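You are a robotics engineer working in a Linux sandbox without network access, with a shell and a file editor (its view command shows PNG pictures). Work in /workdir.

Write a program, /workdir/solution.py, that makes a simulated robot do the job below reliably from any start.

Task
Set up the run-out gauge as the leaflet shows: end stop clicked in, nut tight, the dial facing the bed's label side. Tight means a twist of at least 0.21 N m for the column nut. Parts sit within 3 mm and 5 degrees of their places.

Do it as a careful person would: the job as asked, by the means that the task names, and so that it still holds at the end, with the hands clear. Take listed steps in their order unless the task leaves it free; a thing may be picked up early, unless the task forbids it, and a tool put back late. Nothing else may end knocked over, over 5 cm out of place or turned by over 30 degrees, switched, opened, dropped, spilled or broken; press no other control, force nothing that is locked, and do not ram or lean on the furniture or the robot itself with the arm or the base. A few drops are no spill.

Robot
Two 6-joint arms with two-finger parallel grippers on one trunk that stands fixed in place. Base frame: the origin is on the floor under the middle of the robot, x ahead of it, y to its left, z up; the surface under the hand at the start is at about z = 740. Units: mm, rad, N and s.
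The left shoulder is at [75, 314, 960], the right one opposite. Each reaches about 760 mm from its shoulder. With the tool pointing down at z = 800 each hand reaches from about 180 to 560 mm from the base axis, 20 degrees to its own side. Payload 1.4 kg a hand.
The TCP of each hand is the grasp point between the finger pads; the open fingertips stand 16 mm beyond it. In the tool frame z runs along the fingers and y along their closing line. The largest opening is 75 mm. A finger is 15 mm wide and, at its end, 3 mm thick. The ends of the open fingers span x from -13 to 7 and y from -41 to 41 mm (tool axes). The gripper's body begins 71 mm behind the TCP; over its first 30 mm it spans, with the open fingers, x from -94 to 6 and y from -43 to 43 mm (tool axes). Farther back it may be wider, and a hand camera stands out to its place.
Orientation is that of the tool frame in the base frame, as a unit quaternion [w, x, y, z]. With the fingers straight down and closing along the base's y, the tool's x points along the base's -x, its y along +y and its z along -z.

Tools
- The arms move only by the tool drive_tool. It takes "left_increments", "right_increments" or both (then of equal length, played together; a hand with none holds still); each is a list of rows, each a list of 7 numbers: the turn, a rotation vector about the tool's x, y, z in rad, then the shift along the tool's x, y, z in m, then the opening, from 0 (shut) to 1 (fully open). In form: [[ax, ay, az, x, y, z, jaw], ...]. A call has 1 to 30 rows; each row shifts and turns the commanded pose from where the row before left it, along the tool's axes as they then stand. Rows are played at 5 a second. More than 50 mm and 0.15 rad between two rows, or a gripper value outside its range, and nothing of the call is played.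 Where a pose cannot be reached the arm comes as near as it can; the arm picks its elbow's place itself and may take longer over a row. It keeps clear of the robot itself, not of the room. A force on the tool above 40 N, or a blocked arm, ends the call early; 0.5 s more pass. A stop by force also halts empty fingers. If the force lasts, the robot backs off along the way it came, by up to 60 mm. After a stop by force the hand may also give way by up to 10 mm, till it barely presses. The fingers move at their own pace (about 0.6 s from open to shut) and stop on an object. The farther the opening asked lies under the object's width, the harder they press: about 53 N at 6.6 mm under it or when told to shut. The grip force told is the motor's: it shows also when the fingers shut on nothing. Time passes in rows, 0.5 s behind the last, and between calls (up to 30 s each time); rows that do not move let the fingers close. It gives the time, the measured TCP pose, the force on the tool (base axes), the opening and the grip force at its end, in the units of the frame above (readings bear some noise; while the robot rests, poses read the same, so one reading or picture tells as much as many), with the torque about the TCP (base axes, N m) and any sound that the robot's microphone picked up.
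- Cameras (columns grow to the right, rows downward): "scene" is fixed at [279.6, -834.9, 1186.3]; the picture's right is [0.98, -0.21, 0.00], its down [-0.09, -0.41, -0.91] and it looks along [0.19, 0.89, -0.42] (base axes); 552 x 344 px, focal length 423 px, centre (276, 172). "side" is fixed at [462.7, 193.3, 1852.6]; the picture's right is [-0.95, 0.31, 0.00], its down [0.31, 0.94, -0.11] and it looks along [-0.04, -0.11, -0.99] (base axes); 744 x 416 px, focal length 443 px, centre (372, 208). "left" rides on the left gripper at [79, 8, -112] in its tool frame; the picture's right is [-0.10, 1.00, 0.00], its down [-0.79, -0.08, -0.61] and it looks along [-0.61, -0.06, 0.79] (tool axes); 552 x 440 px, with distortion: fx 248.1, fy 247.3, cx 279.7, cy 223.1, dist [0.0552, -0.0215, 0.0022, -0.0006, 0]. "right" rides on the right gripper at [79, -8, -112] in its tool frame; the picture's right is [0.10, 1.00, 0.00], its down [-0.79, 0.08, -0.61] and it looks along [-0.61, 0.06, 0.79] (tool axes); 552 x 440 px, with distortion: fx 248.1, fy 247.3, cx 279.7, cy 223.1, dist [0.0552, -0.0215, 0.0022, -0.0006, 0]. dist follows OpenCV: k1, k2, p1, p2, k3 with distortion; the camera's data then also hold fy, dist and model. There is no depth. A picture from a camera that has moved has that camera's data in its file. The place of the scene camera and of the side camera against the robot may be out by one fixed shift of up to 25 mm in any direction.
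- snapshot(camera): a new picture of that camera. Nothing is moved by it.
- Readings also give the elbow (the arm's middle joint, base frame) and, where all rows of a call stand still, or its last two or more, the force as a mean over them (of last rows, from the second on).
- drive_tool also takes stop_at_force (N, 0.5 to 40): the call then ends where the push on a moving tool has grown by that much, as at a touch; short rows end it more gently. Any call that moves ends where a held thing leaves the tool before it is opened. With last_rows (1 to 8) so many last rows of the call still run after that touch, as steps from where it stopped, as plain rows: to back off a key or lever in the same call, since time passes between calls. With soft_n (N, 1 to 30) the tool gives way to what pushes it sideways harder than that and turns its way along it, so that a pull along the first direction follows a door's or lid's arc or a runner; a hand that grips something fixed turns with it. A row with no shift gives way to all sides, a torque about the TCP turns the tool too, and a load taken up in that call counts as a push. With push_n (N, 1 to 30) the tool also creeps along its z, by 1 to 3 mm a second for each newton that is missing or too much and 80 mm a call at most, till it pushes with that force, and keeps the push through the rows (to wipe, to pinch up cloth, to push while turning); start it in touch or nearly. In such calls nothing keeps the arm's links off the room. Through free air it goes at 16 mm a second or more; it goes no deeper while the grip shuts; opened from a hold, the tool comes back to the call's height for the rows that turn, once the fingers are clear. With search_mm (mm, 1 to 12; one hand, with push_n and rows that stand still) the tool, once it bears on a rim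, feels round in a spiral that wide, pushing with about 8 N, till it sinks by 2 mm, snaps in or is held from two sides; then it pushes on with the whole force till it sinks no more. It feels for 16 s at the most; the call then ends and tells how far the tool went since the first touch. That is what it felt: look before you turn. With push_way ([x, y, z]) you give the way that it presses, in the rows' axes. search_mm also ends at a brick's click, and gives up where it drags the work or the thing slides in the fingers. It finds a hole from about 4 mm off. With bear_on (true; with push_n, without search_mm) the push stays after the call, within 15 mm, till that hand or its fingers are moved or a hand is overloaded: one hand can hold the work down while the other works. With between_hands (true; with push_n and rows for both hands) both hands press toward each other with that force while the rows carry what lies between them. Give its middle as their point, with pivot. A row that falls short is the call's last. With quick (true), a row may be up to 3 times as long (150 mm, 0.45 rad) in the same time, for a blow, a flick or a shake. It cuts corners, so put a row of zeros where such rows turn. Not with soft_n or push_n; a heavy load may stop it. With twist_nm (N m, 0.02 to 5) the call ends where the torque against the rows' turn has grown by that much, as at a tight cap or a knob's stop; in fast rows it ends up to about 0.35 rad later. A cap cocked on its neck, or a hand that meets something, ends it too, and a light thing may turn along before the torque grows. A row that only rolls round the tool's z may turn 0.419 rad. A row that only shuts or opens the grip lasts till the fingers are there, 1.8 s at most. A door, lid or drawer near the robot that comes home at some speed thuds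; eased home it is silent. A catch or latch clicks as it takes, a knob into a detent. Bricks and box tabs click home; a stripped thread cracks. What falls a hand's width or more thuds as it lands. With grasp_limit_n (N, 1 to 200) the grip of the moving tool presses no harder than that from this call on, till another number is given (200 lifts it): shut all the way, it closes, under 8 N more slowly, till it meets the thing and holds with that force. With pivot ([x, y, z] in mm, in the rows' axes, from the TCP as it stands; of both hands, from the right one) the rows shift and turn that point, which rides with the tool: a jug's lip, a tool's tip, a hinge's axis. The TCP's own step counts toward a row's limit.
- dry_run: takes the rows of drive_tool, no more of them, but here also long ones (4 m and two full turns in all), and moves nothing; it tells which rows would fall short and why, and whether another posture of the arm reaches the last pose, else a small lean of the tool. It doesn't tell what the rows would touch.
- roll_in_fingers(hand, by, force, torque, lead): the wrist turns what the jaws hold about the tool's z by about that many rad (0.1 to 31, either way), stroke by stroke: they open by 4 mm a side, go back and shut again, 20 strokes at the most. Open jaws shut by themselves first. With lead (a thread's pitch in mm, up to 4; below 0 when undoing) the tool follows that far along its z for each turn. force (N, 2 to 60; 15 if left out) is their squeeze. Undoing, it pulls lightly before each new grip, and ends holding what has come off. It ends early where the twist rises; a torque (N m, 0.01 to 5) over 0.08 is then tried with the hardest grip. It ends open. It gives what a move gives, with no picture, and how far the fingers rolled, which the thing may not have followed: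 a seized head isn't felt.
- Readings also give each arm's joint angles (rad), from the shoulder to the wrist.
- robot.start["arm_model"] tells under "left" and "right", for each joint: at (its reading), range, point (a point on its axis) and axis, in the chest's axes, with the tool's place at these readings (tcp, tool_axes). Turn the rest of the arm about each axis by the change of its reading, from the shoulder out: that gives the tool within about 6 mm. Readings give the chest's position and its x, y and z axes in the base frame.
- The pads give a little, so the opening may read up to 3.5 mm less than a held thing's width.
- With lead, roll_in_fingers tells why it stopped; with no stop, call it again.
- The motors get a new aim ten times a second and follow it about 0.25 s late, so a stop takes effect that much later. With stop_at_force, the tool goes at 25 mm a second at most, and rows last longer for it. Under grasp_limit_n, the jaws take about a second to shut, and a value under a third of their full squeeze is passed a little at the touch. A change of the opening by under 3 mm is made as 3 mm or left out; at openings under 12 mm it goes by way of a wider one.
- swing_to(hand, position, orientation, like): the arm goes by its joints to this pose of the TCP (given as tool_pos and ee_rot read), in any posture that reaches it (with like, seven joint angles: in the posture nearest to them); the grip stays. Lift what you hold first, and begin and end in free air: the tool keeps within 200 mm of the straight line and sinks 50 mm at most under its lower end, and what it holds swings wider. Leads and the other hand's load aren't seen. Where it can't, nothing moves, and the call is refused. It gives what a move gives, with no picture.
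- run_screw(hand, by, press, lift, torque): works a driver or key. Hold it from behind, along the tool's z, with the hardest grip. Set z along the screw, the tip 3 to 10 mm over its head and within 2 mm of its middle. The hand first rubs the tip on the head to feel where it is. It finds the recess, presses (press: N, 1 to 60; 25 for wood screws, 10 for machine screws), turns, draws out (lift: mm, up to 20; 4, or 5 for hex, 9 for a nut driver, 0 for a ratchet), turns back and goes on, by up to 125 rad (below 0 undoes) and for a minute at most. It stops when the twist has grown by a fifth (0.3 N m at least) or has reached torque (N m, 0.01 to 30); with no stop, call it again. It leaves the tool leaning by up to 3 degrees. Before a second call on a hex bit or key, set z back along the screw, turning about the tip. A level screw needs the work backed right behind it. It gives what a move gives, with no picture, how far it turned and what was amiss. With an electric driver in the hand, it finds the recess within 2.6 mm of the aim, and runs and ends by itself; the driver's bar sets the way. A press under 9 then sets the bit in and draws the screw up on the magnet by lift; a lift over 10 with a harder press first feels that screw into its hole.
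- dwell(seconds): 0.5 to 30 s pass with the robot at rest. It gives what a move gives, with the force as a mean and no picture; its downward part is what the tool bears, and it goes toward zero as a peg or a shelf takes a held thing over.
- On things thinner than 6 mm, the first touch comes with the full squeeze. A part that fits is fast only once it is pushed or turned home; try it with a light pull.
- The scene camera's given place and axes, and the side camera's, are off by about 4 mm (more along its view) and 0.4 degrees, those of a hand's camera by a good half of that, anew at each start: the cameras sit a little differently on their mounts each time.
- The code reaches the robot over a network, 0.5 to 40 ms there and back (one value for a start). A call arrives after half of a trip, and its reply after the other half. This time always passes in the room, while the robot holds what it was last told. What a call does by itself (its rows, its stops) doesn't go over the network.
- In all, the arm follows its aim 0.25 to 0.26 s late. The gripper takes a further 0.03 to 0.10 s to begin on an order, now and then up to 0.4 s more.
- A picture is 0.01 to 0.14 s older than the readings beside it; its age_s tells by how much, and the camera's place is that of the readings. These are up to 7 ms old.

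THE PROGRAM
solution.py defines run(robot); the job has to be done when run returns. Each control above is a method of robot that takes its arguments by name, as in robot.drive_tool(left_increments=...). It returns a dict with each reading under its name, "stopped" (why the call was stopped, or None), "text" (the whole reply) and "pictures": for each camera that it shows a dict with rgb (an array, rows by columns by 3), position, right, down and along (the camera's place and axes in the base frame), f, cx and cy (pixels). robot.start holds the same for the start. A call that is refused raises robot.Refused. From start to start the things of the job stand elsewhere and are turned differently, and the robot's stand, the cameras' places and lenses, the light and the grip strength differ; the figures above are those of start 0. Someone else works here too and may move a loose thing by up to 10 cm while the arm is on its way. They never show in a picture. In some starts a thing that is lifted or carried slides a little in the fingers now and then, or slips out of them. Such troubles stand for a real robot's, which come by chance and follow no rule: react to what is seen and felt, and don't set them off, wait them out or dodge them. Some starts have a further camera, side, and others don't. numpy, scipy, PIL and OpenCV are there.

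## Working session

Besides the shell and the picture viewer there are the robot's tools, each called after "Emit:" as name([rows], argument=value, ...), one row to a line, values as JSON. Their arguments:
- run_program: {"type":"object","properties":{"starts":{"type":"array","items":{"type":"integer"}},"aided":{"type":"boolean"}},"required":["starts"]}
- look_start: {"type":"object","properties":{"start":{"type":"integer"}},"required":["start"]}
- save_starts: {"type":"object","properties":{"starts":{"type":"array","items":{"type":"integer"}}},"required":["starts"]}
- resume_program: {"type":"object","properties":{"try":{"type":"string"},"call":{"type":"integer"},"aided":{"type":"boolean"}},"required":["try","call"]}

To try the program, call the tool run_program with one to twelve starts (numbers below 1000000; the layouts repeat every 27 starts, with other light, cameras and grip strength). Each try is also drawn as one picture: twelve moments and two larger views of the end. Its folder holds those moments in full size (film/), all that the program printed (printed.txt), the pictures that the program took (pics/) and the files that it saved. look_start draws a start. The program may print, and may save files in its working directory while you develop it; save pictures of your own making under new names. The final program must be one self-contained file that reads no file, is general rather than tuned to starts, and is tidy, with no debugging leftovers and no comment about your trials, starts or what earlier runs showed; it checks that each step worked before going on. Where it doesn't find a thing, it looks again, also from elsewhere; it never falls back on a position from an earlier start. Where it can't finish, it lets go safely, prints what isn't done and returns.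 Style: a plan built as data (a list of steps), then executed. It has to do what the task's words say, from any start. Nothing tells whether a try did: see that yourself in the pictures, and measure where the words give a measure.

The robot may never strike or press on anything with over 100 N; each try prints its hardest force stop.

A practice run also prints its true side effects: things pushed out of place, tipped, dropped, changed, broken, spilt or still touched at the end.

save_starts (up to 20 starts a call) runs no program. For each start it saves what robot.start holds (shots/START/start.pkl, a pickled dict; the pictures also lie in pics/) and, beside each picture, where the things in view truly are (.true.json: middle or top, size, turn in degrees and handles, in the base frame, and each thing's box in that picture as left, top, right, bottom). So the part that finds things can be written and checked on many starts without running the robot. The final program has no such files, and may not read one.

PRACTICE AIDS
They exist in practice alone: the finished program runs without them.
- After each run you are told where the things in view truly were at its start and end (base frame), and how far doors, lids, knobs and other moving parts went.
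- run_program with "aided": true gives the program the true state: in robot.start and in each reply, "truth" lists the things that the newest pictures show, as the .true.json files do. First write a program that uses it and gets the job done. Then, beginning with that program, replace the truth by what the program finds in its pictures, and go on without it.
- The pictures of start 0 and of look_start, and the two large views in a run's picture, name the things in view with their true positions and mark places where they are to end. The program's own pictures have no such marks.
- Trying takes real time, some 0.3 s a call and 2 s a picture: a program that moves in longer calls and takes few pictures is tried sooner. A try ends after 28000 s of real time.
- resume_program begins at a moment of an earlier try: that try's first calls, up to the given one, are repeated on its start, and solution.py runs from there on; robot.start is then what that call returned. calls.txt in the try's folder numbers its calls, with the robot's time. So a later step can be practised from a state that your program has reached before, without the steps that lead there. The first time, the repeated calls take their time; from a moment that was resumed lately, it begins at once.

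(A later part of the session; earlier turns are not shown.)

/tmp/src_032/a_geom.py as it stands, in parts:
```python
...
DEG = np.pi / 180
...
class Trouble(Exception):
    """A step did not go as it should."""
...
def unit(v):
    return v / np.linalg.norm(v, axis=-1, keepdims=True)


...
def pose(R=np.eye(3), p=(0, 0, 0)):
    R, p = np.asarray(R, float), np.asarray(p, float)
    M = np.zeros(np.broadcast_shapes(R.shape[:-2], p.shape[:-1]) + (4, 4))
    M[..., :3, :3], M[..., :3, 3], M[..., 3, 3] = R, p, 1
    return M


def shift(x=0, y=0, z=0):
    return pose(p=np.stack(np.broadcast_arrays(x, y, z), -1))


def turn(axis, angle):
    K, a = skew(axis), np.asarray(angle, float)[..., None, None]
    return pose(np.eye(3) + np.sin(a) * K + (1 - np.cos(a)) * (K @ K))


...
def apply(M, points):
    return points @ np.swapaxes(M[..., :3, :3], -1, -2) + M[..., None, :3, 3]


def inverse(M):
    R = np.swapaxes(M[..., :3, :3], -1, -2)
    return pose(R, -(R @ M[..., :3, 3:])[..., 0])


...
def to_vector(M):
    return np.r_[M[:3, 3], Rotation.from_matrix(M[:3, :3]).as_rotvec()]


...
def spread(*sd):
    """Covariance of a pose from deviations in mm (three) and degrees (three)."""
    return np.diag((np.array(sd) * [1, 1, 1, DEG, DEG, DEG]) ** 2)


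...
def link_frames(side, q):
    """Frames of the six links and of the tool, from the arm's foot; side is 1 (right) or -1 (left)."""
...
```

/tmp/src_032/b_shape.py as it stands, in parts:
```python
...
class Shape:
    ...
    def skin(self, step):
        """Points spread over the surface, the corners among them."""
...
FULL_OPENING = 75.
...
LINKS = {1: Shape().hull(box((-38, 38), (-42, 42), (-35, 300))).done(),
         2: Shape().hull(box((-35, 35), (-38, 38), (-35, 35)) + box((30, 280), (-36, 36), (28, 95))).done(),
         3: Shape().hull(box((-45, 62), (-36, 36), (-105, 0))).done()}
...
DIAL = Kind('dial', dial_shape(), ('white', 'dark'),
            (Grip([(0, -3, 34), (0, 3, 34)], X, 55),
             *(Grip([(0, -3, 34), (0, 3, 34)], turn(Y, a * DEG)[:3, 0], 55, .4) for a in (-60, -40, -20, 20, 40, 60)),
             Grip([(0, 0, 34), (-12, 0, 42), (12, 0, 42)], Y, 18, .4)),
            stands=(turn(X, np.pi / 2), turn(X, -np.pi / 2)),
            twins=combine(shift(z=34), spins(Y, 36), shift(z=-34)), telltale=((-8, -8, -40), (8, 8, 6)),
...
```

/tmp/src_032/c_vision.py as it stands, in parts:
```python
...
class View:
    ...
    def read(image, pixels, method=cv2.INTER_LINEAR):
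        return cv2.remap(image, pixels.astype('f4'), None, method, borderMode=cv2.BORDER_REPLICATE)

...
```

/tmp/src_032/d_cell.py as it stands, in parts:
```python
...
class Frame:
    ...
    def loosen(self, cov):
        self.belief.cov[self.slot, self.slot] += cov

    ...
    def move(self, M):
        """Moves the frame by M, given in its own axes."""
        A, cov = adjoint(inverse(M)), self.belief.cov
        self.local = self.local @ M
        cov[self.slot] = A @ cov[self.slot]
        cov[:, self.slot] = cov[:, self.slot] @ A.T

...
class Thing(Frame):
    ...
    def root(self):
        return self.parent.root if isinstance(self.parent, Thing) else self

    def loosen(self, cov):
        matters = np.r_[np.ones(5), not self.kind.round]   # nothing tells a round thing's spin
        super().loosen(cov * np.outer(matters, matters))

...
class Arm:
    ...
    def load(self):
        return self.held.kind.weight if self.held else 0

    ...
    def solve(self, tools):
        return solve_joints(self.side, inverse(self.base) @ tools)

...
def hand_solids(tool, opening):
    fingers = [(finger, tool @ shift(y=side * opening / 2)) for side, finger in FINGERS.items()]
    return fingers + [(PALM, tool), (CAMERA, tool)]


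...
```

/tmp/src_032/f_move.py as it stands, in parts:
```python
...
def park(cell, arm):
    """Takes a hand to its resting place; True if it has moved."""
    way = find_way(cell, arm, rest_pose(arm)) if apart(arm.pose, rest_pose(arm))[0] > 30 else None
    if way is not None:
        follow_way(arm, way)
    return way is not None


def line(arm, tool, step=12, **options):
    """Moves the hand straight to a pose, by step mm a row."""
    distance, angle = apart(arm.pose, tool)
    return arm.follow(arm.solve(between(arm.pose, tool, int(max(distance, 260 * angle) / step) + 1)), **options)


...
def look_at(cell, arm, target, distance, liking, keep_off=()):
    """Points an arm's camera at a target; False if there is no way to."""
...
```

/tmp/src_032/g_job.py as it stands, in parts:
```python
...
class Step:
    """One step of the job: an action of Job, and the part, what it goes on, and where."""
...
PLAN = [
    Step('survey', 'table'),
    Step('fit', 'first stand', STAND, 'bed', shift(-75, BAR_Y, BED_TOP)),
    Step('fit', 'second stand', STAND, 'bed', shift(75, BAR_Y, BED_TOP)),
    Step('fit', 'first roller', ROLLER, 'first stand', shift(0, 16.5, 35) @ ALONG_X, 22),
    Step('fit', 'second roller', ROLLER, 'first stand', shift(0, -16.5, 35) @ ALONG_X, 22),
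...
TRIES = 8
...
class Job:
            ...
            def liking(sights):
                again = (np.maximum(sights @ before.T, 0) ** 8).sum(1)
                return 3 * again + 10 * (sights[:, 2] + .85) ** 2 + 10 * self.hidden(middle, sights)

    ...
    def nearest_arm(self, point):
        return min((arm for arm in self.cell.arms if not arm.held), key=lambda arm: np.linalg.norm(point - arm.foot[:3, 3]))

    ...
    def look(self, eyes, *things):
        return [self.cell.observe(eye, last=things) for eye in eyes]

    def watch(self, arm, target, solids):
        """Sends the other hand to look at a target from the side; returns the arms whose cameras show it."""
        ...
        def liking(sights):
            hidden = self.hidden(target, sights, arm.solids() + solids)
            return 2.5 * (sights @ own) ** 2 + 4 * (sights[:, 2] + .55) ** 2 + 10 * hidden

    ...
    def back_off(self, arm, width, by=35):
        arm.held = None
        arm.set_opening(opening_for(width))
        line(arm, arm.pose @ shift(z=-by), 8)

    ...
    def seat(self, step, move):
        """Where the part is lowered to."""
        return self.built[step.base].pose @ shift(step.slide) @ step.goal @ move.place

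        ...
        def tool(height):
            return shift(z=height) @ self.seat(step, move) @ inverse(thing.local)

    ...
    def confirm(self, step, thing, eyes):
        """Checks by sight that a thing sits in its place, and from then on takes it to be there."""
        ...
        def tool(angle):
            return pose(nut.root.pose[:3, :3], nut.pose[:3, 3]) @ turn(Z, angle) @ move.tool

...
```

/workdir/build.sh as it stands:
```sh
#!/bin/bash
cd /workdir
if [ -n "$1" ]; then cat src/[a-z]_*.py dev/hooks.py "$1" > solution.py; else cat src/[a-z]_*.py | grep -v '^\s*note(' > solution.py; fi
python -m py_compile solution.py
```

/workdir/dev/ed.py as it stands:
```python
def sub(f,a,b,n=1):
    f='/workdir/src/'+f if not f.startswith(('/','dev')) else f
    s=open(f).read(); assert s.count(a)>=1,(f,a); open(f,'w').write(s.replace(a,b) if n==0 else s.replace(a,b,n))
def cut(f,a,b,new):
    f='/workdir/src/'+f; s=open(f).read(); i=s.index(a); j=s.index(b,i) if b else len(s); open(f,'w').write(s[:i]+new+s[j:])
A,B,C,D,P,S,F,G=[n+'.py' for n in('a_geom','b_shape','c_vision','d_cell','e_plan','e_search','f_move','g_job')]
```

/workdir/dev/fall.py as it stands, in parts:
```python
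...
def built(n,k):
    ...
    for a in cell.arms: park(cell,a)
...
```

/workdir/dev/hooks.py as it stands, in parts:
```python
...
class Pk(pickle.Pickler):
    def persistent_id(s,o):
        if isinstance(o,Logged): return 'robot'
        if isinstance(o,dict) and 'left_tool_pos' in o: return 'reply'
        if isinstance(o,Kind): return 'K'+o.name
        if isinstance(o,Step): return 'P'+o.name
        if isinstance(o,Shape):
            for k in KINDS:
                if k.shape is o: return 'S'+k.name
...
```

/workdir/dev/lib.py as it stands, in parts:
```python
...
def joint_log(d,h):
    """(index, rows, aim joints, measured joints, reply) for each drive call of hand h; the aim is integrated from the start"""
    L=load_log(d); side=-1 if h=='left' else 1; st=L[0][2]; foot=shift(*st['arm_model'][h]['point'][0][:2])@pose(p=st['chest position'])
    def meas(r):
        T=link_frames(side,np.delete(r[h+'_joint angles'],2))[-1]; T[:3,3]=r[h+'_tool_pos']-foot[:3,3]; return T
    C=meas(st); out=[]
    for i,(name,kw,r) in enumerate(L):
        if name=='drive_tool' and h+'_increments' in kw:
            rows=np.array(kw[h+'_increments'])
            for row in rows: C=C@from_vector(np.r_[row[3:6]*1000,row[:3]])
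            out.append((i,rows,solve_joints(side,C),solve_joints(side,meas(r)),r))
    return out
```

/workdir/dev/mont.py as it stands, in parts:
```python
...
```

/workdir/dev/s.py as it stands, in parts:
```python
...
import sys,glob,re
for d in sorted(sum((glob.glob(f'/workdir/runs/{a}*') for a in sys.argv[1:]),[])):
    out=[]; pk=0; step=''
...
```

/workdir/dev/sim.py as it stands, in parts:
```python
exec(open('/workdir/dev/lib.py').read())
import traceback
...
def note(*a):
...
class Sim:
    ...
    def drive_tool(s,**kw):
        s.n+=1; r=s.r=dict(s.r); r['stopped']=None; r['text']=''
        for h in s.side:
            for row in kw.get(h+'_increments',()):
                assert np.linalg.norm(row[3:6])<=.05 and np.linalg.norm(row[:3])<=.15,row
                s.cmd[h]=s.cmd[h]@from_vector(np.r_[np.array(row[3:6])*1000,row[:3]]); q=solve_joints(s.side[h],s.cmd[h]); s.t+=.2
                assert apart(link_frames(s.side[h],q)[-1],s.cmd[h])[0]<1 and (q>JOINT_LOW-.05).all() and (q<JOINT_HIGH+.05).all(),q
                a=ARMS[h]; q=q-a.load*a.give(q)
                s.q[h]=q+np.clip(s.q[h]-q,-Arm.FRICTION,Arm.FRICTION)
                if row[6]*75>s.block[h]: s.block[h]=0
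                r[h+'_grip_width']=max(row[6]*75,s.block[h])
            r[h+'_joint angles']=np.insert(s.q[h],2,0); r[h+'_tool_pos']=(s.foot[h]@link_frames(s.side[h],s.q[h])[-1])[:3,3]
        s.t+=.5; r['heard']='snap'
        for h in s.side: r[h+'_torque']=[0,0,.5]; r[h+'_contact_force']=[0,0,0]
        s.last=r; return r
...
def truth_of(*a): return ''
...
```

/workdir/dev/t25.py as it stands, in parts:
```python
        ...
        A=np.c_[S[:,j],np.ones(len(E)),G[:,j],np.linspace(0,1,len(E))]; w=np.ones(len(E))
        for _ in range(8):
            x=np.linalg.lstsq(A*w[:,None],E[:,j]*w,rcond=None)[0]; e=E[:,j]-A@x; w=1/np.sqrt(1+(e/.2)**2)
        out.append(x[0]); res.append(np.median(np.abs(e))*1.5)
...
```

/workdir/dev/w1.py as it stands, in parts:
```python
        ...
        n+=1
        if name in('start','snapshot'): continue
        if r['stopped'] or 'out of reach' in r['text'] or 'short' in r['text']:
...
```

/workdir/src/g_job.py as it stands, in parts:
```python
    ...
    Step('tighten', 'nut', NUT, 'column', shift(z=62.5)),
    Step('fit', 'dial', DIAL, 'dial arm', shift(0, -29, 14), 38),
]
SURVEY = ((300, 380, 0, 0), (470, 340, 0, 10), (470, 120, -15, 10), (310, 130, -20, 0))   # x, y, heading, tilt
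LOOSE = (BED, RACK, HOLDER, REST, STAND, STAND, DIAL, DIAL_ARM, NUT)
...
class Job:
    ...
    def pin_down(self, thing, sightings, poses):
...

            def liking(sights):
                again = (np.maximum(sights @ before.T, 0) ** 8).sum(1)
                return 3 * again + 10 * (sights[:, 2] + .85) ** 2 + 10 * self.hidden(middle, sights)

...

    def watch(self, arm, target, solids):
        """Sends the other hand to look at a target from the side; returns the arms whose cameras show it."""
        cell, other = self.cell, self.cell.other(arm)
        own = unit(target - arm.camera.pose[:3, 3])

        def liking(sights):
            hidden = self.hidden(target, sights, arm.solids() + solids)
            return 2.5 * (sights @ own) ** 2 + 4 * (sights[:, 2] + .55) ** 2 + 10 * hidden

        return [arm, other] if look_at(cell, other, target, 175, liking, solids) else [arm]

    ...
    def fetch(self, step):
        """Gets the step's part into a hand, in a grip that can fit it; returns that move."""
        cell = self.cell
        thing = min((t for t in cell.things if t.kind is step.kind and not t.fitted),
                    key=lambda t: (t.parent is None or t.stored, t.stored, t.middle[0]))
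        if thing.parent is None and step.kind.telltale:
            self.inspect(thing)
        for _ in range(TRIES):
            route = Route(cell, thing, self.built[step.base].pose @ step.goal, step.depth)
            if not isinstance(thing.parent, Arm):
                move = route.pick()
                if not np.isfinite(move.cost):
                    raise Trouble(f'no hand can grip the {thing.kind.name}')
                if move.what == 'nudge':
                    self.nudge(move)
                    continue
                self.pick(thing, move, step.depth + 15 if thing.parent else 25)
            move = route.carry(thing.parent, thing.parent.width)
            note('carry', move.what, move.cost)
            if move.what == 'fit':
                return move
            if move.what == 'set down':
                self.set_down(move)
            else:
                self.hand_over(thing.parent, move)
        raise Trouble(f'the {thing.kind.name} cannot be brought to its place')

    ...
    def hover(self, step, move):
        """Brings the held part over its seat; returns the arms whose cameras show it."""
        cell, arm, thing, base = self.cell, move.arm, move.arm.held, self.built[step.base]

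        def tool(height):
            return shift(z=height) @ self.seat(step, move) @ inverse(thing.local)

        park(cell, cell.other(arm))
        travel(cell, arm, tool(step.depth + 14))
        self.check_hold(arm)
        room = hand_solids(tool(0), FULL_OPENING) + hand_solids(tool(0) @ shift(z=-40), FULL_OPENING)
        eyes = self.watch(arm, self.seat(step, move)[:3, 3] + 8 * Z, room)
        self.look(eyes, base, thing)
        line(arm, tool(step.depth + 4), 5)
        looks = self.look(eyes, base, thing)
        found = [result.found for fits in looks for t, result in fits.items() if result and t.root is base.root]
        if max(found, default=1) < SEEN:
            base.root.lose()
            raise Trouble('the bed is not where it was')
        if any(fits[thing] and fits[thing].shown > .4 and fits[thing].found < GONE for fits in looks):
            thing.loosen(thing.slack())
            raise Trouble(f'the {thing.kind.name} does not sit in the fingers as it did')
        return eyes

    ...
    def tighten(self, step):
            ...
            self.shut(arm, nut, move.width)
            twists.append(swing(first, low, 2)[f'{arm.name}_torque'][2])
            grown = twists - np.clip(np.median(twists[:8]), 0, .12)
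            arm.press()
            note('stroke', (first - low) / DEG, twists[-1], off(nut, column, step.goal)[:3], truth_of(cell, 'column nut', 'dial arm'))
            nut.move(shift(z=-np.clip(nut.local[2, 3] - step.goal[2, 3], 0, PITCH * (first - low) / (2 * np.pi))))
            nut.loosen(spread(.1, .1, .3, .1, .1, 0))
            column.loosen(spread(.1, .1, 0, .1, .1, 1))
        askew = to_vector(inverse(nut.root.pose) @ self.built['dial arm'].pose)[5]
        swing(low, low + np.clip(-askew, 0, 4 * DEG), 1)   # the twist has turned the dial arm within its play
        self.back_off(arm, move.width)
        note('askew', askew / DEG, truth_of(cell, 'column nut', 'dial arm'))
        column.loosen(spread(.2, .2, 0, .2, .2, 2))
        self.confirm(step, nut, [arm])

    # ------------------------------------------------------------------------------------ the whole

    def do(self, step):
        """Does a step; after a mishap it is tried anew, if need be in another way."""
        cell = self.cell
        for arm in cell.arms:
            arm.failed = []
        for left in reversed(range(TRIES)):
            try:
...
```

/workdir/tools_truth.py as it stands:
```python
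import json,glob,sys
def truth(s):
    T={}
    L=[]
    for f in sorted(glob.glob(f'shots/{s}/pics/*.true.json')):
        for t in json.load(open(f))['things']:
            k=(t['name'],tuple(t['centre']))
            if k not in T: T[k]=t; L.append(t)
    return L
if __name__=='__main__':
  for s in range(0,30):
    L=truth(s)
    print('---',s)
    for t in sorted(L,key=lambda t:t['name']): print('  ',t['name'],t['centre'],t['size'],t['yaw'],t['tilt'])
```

```bash
cd /workdir && python - <<'E'
import pickle,numpy as np
np.set_printoptions(precision=3,suppress=True)
f=open('runs/032_start126/log.pkl','rb')
for n in range(381):
    name,kw,r=pickle.load(f)
    if n==0: print(np.degrees(r['arm_model']['left']['range']).round(1).tolist(), np.degrees(r['arm_model']['right']['range']).round(1).tolist())
    if n in(373,378,380): print([l for l in r['text'].split('\n') if 'reach' in l]); print((np.array(kw['left_increments'])*[57.3,57.3,57.3,1e3,1e3,1e3,1])[:2])
E
```

```text
[[-148.0, 173.0], [-88.0, 118.0], [0.0, 0.0], [2.0, 175.0], [-88.0, 88.0], [2.0, 178.0], [-118.0, 118.0]] [[-148.0, 173.0], [-88.0, 118.0], [0.0, 0.0], [2.0, 175.0], [-88.0, 88.0], [2.0, 178.0], [-118.0, 118.0]]
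['left hand out of reach, approached as far as the arm can: row 1 (row 1: the arm would meet the other arm; short by 4.0 mm and 0.017 rad)']
[[ 0.228  0.028 -0.828  1.717 -2.209  3.845  0.   ]
 [-0.614  0.22  -0.214  2.89   0.57  -4.343  0.   ]]
['left hand out of reach, approached as far as the arm can: row 6 (row 6: the arm would meet the other arm; short by 3.0 mm and 0.0 rad)']
[[ 0.211 -0.267 -0.008  1.942  0.549  0.744  0.   ]
 [-0.413  0.166 -0.093  0.991 -1.075 -2.215  0.   ]]
['left hand out of reach, approached as far as the arm can: row 1 (row 1: the arm would meet the other arm; short by 8.0 mm and 0.017 rad)']
[[ 0.254 -0.39  -1.095  9.046  4.03   1.084  0.   ]
 [-0.154  0.068  0.309 -2.356  1.833 -1.566  0.   ]]
```

```bash
cd /workdir && export OMP_NUM_THREADS=1; cat dev/lib.py | head -20; cat > dev/w2.py <<'E'
# least gap between the two arms (by readings), per run
exec(open('/workdir/dev/lib.py').read())
import glob
N=['f1','f2','palm','cam','upper','fore','wrist']
def sol(st,r,h):
    side={'left':-1,'right':1}[h]; foot=shift(*st['arm_model'][h]['point'][0][:2])@pose(p=st['chest position'])
    fr=[foot@F for F in link_frames(side,np.delete(r[h+'_joint angles'],2))]
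    return hand_solids(fr[-1],r[h+'_grip_width'])+[(s,fr[k]) for k,s in LINKS.items()]
from scipy.spatial import cKDTree
for d in sorted(sum((glob.glob(f'/workdir/runs/{a}*') for a in sys.argv[1:]),[])):
    f=open(d+'/log.pkl','rb'); n=-1; out=[]
    while True:
        try: name,kw,r=pickle.load(f)
        except EOFError: break
        n+=1
        if name=='start': st=r
        if name in('start','snapshot'): continue
        if np.linalg.norm(np.subtract(r['left_tool_pos'],r['right_tool_pos']))>300: continue
        L,Rr=([apply(M,s.skin(10)) for s,M in sol(st,r,h)] for h in('left','right'))
        T=[cKDTree(p) for p in Rr]
        g=min((T[j].query(L[i])[0].min(),N[i],N[j]) for i in range(7) for j in range(7))
        out.append((round(g[0]),n,g[1],g[2],'MEET'*('would meet' in r['text'])))
    o=[]
    for e in sorted(out):
        if all(abs(e[1]-p[1])>15 for p in o): o.append(e)
    print(d.split('/')[-1],*['%d@%d %s-%s%s;'%e for e in o[:5]],[e for e in out if e[4]][:1])
E
python dev/w2.py 031 032
```

```text
import sys,pickle,time,glob
for f in sorted(glob.glob('/workdir/src/[a-z]_*.py')): exec(compile(open(f).read(),f,'exec'))
sys.path.insert(0,'/workdir'); sys.path.insert(0,'/workdir/dev')
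from tools_truth import truth
from mont import mont
np.set_printoptions(precision=2,suppress=True,linewidth=200)
class Fake:
    def __init__(s,n): s.start=pickle.load(open(f'/workdir/shots/{n}/start.pkl','rb'))
def truth_cell(n):
    cell=Cell(Fake(n)); N={'gauge bed':BED,'roller stand':STAND,'nylon roller holder':RACK,'nylon gauge holder':HOLDER,'dial arm':DIAL_ARM,'column nut':NUT,'small dial indicator':DIAL,'nylon bar rest':REST}
    for t in truth(n):
        if t['name'] in N:
            k=N[t['name']]; M=shift(*t['centre'][:2])@turn(Z,t['yaw']*DEG)
            if k is DIAL: M=M@shift(y=-12)@DIAL.stands[1]@(turn(Z,np.pi) if n%27 in(19,22) else HERE)
            else: M=M@k.stands[0]
            th=cell.add(k,None,M); th.lost=False
            if k is RACK:
                for y in (-69,-23,23,69): cell.add(ROLLER,th,shift(0,y,35)@ALONG_X)
            if k is HOLDER: cell.add(COLUMN,th,shift(z=42)); cell.add(STOP,th,shift(-62,0,42))
            if k is REST: cell.add(BAR,th,shift(z=24.5)@ALONG_X)
031_start73 10@125 f2-f1; 17@433 f1-palm; 29@345 f1-f2; 42@237 wrist-f1; 46@404 f1-f1; []
031_start75 7@253 f2-f2; 15@94 f2-f1; 23@844 f2-f1; 25@443 f2-palm; 27@110 f1-wrist; []
031_start76 5@216 f2-f2; 21@160 wrist-f1; 33@69 f2-f2; 43@264 wrist-f1; 43@374 f1-f1; []
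031_start77 8@299 f1-f1; 10@672 f2-f2; 15@361 f1-f2; 26@413 cam-f1; 40@162 f2-f2; []
031_start86 16@632 f2-f1; 18@683 f2-f2; 27@441 f2-f2; 30@703 f2-f2; 40@351 cam-f2; []
031_start87 14@94 f2-f2; 50@38 wrist-f2; []
031_start90 8@186 f2-f1; 33@690 palm-f1; 40@257 f1-palm; 43@239 f2-f1; 50@102 f2-f1; []
031_start96 2@73 f2-f2; 16@212 cam-f2; 18@420 palm-f1; 26@275 f2-f1; 30@157 f2-f2; []
032_start108 11@416 wrist-f2; 13@643 f1-f2; 23@398 f2-f1; 24@337 cam-f2; 33@449 f1-f1; []
032_start110 19@331 f1-palm; 29@223 f2-f1; 38@46 wrist-f1; 39@163 f2-f1; 47@93 f2-wrist; []
032_start117 33@230 f2-palm; 33@312 palm-f2; 39@168 f2-f1; 44@106 f2-f1; 46@392 f1-f1; []
032_start118 27@318 f1-palm; 28@646 f2-f1; 30@143 f2-f1; 31@207 wrist-f2; 36@73 wrist-f1; []
032_start120 23@402 f1-f1; 24@168 wrist-f2; 25@305 f2-f2; 28@345 wrist-f1; 30@659 f2-f1; []
032_start121 4@286 wrist-f2; 17@381 f2-f1; 18@360 f2-wrist; 23@315 palm-f2; 31@138 cam-f2; []
032_start122 25@670 f2-wrist; 29@387 f1-wrist; 32@110 f2-f2; 38@146 f2-f2; 38@237 f1-palm; []
032_start123 15@128 cam-f2; 17@336 f2-f2; 19@400 f2-f1; 20@296 f1-f1; 27@422 wrist-f1; []
032_start125 5@562 f1-f1; 13@313 f1-palm; 22@370 f2-f2; 24@74 f2-f1; 34@177 f2-f1; []
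032_start126 17@706 f2-f1; 20@90 cam-f2; 20@107 f2-f2; 21@142 f2-f2; 24@378 wrist-f1MEET; [(28, 373, 'wrist', 'f2', 'MEET')]
```

```bash
cd /workdir && for d in runs/032*; do echo -n "${d#runs/} "; grep strokes $d/notes.txt | awk '{printf "%s tilt %.0f span %.0f: ",$3,$7,$5-$4}'; grep ' stroke ' $d/notes.txt | awk '{printf "%s ",$4}' | sed 's/0\././g'; echo; done
```

```text
032_start108 left tilt 8 span 165: .08 .01 .09 .08 .04 .05 .07 .02 .05 .08 .02 .00 .05 .48 .48 .38 .37 .38 
032_start110 right tilt 38 span 115: .09 .05 .04 .04 .04 .08 .05 .07 .08 .04 .06 .06 .05 .05 .05 .04 .11 .06 .40 .52 .53 .20 .48 .28 
032_start117 left tilt 60 span 105: .08 .01 .07 .08 .10 .08 .13 .05 .05 .02 .10 .07 .06 .04 .07 .09 .11 .03 .09 .10 .32 .39 .36 .37 .46 
032_start118 left tilt 38 span 115: .06 .08 .04 .06 .11 .05 .08 .03 .09 .07 .07 .07 .07 .09 .08 .06 .09 .06 .32 .49 .54 .56 .59 
032_start120 left tilt 38 span 105: .09 .06 .08 .08 .07 .03 .08 .05 .09 .05 .06 .08 .10 .08 .05 .05 .06 .19 .09 .07 .11 .52 .63 .47 .46 .53 
032_start121 left tilt 22 span 135: .09 .08 .08 .09 .07 .08 .06 .07 .08 .03 .06 .12 .05 .09 .10 .10 .60 .57 .53 .57 .55 
032_start122 right tilt 38 span 105: .05 .09 .08 .04 .06 .08 .09 .09 .06 .04 .04 .04 .07 .04 .07 .07 .08 .04 .04 .05 .21 .39 .37 .45 .47 .48 
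032_start123 left tilt 30 span 115: .04 .12 .09 .10 .10 .01 .06 .11 .05 .10 .08 .10 .09 .07 .10 .07 .05 .11 .20 .36 .42 .35 .37 .34 
032_start125 right tilt 22 span 145: .08 .04 .05 .08 .04 .11 .07 .09 .06 .02 .07 .08 .07 .16 .45 .65 .60 .42 .51 
032_start126 left tilt 30 span 115: .06 .07 .06 .06 .07 .09 .08 .04 .08 .02 .05 .08 .07 .07 .07 .07 .07 .09 .39 .48 .34 .38 .40 
```

```bash
cd /workdir/dev && python - <<'E'
from ed import *
cut(G,"        askew = to_vector(inverse(nut.root.pose)","    # ------------------------------------------------------------------------------------ the whole",'''        self.straighten(arm, nut)
        self.back_off(arm, move.width)
        column.loosen(spread(.2, .2, 0, .2, .2, 2))
        self.confirm(step, nut, [arm])

    def straighten(self, arm, nut):
        """Turns the column back by the gripped nut, within its play, till the dial arm is square to the bed."""
        bed, dial_arm, left = nut.root, self.built['dial arm'], 5 * DEG
        eyes = self.watch(arm, dial_arm.middle, hand_solids(arm.pose @ shift(z=-40), FULL_OPENING))
        for _ in range(5):
            nut.parent.loosen(spread(.2, .2, 0, .2, .2, 2))
            self.look(eyes, bed, dial_arm)
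            angle = min(-to_vector(inverse(bed.pose) @ dial_arm.pose)[5], left)
            note('askew', -angle / DEG, truth_of(self.cell, 'gauge bed', 'dial arm'))
            if angle < .7 * DEG:
                break
            left -= angle
            line(arm, pose(p=nut.middle) @ turn(Z, angle) @ pose(p=-nut.middle) @ arm.pose, 3, free=False)
            note('back twist', arm.reply[f'{arm.name}_torque'][2])

    def check(self, step):
        """Looks the finished gauge over with both cameras."""
        cell, target = self.cell, self.built['test bar'].middle
        arm = self.nearest_arm(target)
        park(cell, cell.other(arm))
        if not look_at(cell, arm, target, 260, from_above):
            raise Trouble('there is no way to look at the gauge')
        eyes = self.watch(arm, self.built['end stop'].middle, [])
        for name, done in {done.name: done for done in PLAN if done.kind}.items():
            self.built[name].loosen(spread(.5, .5, .5, .5, .5, .5))
            self.confirm(done, self.built[name], eyes)

''')
sub(G,"""    Step('fit', 'dial', DIAL, 'dial arm', shift(0, -29, 14), 38),
""","""    Step('fit', 'dial', DIAL, 'dial arm', shift(0, -29, 14), 38),
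    Step('check', 'gauge'),
""")
sub(G,"""        room = hand_solids(tool(0), FULL_OPENING) + hand_solids(tool(0) @ shift(z=-40), FULL_OPENING)
        eyes = self.watch(arm, self.seat(step, move)[:3, 3] + 8 * Z, room)
""","""        eyes = self.watch(arm, self.seat(step, move)[:3, 3] + 8 * Z, tool(0))
""")
sub(G,"self.watch(arm, dial_arm.middle, hand_solids(arm.pose @ shift(z=-40), FULL_OPENING))","self.watch(arm, dial_arm.middle, arm.pose)")
sub(G,"self.watch(arm, self.built['end stop'].middle, [])","self.watch(arm, self.built['end stop'].middle, arm.pose)")
cut(G,"    def watch(self, arm, target, solids):","        def liking(sights):\n            hidden",'''    def watch(self, arm, target, tool):
        """Has the other hand look on from the side, clear of this one at a pose; returns the arms that look on."""
        cell, other = self.cell, self.cell.other(arm)
        own, solids = unit(target - arm.camera.pose[:3, 3]), arm.solids(arm.solve(tool))
        solids += hand_solids(tool, FULL_OPENING) + hand_solids(tool @ shift(z=-40), FULL_OPENING)

''')
E
cd .. && cat dev/r11.py && export OMP_NUM_THREADS=1 && python dev/sim.py 0 7 | cut -c1-150
```

```text
# full run with forced drops (by opening the fingers on the way to the hover) at some steps
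_travel=travel; DROP=set(); STEP=[None]
_hover=Job.hover
def hover(s,step,move):
    i=PLAN.index(step)
    if i in DROP:
        DROP.remove(i); cell=s.cell; arm=move.arm; park(cell,cell.other(arm))
        way=find_way(cell,arm,shift(z=step.depth+14)@s.seat(step,move)@inverse(arm.held.local))
        if way is not None:
            path=np.vstack([joint_line(arm,a,b,30) for a,b in zip(way,way[1:])]); arm.follow(path[:max(1,int(len(path)*RNG.uniform(.15,.7)))])
        note('>> DROP',arm.held.middle); arm.set_opening(arm.width+14); arm.set_opening(0)
    return _hover(s,step,move)
Job.hover=hover
@guarded
def run(robot):
    global RNG
    n=int(os.getcwd().split('start')[-1]); RNG=np.random.default_rng(n)
    DROP.update(((1,4,10),(3,7,12),(5,9,14),(2,6,11))[n%4])
    go(Job(begin(robot)))
0 dial: the dial cannot be brought to its place ['fit', 'fetch'] 23s  stop15:R45>R45 colu19:R45>R45 bar9:L8>L17 arm26:L30>L30 nut28:R38>R38 dial55:R8[
7 ok 14s  stop15:R38>R37 colu19:R30>R30 bar9:R8>R17 arm26:R23>R23 nut28:R30>R30 dial55:R15>R75
```

```bash
cd /workdir && export OMP_NUM_THREADS=1 && python dev/sim.py 0 -v | tail -14 | cut -c1-600
```

```text
  peck 0 aim [0. 0.] miss [-0.85  0.05  6.93]
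  peck 0 aim [ 0.34 -0.02] miss [-0.67  0.19 -0.12]
confirm 0.0 0.0 [0.9, 0.9] [0. 0. 0. 0. 0. 0.]
strokes left 244.99999999999997 420.0 tilt 7.4999999999999645
stroke 175.0 0.5 [0.  0.  7.4] 
stroke 30.000000000000018 0.5 [0.   0.   6.79] 
stroke 30.000000000000018 0.5 [0.   0.   6.69] 
stroke 30.000000000000018 0.5 [0.   0.   6.58] 
stroke 30.000000000000018 0.5 [0.   0.   6.48] 
askew 0.001048090259292187 
confirm 0.0 0.0 [0.9] [0. 0. 0. 0. 0. 0.]
carry hand over 7.290204698475277
TROUBLE fit the dial the dial cannot be brought to its place
0 dial: the dial cannot be brought to its place ['fit', 'fetch'] 23s  stan27:L23>L23 stan27:L30>L30 roll40:L3>L22 roll40:L8>L27 roll40:L5>L15 roll40:L10>L20 stop15:R45>R45 colu19:R45>R45 bar9:L8>L17 arm26:L30>L30 nut28:R38>R38 dial55:R8[hand_over]L
```

```bash
cd /workdir/dev && python - <<'E'
from ed import *
sub(G,"        for _ in range(TRIES):\n            route","        for _ in range(8):\n            route")
E
cd .. && export OMP_NUM_THREADS=1 && python dev/sim.py 0 | cut -c1-150 && ./build.sh dev/r11.py
```

```text
0 ok 24s  stop15:R45>R45 colu19:R45>R45 bar9:L8>L17 arm26:L30>L30 nut28:R38>R38 dial55:R8[hand_over]L>L22
```

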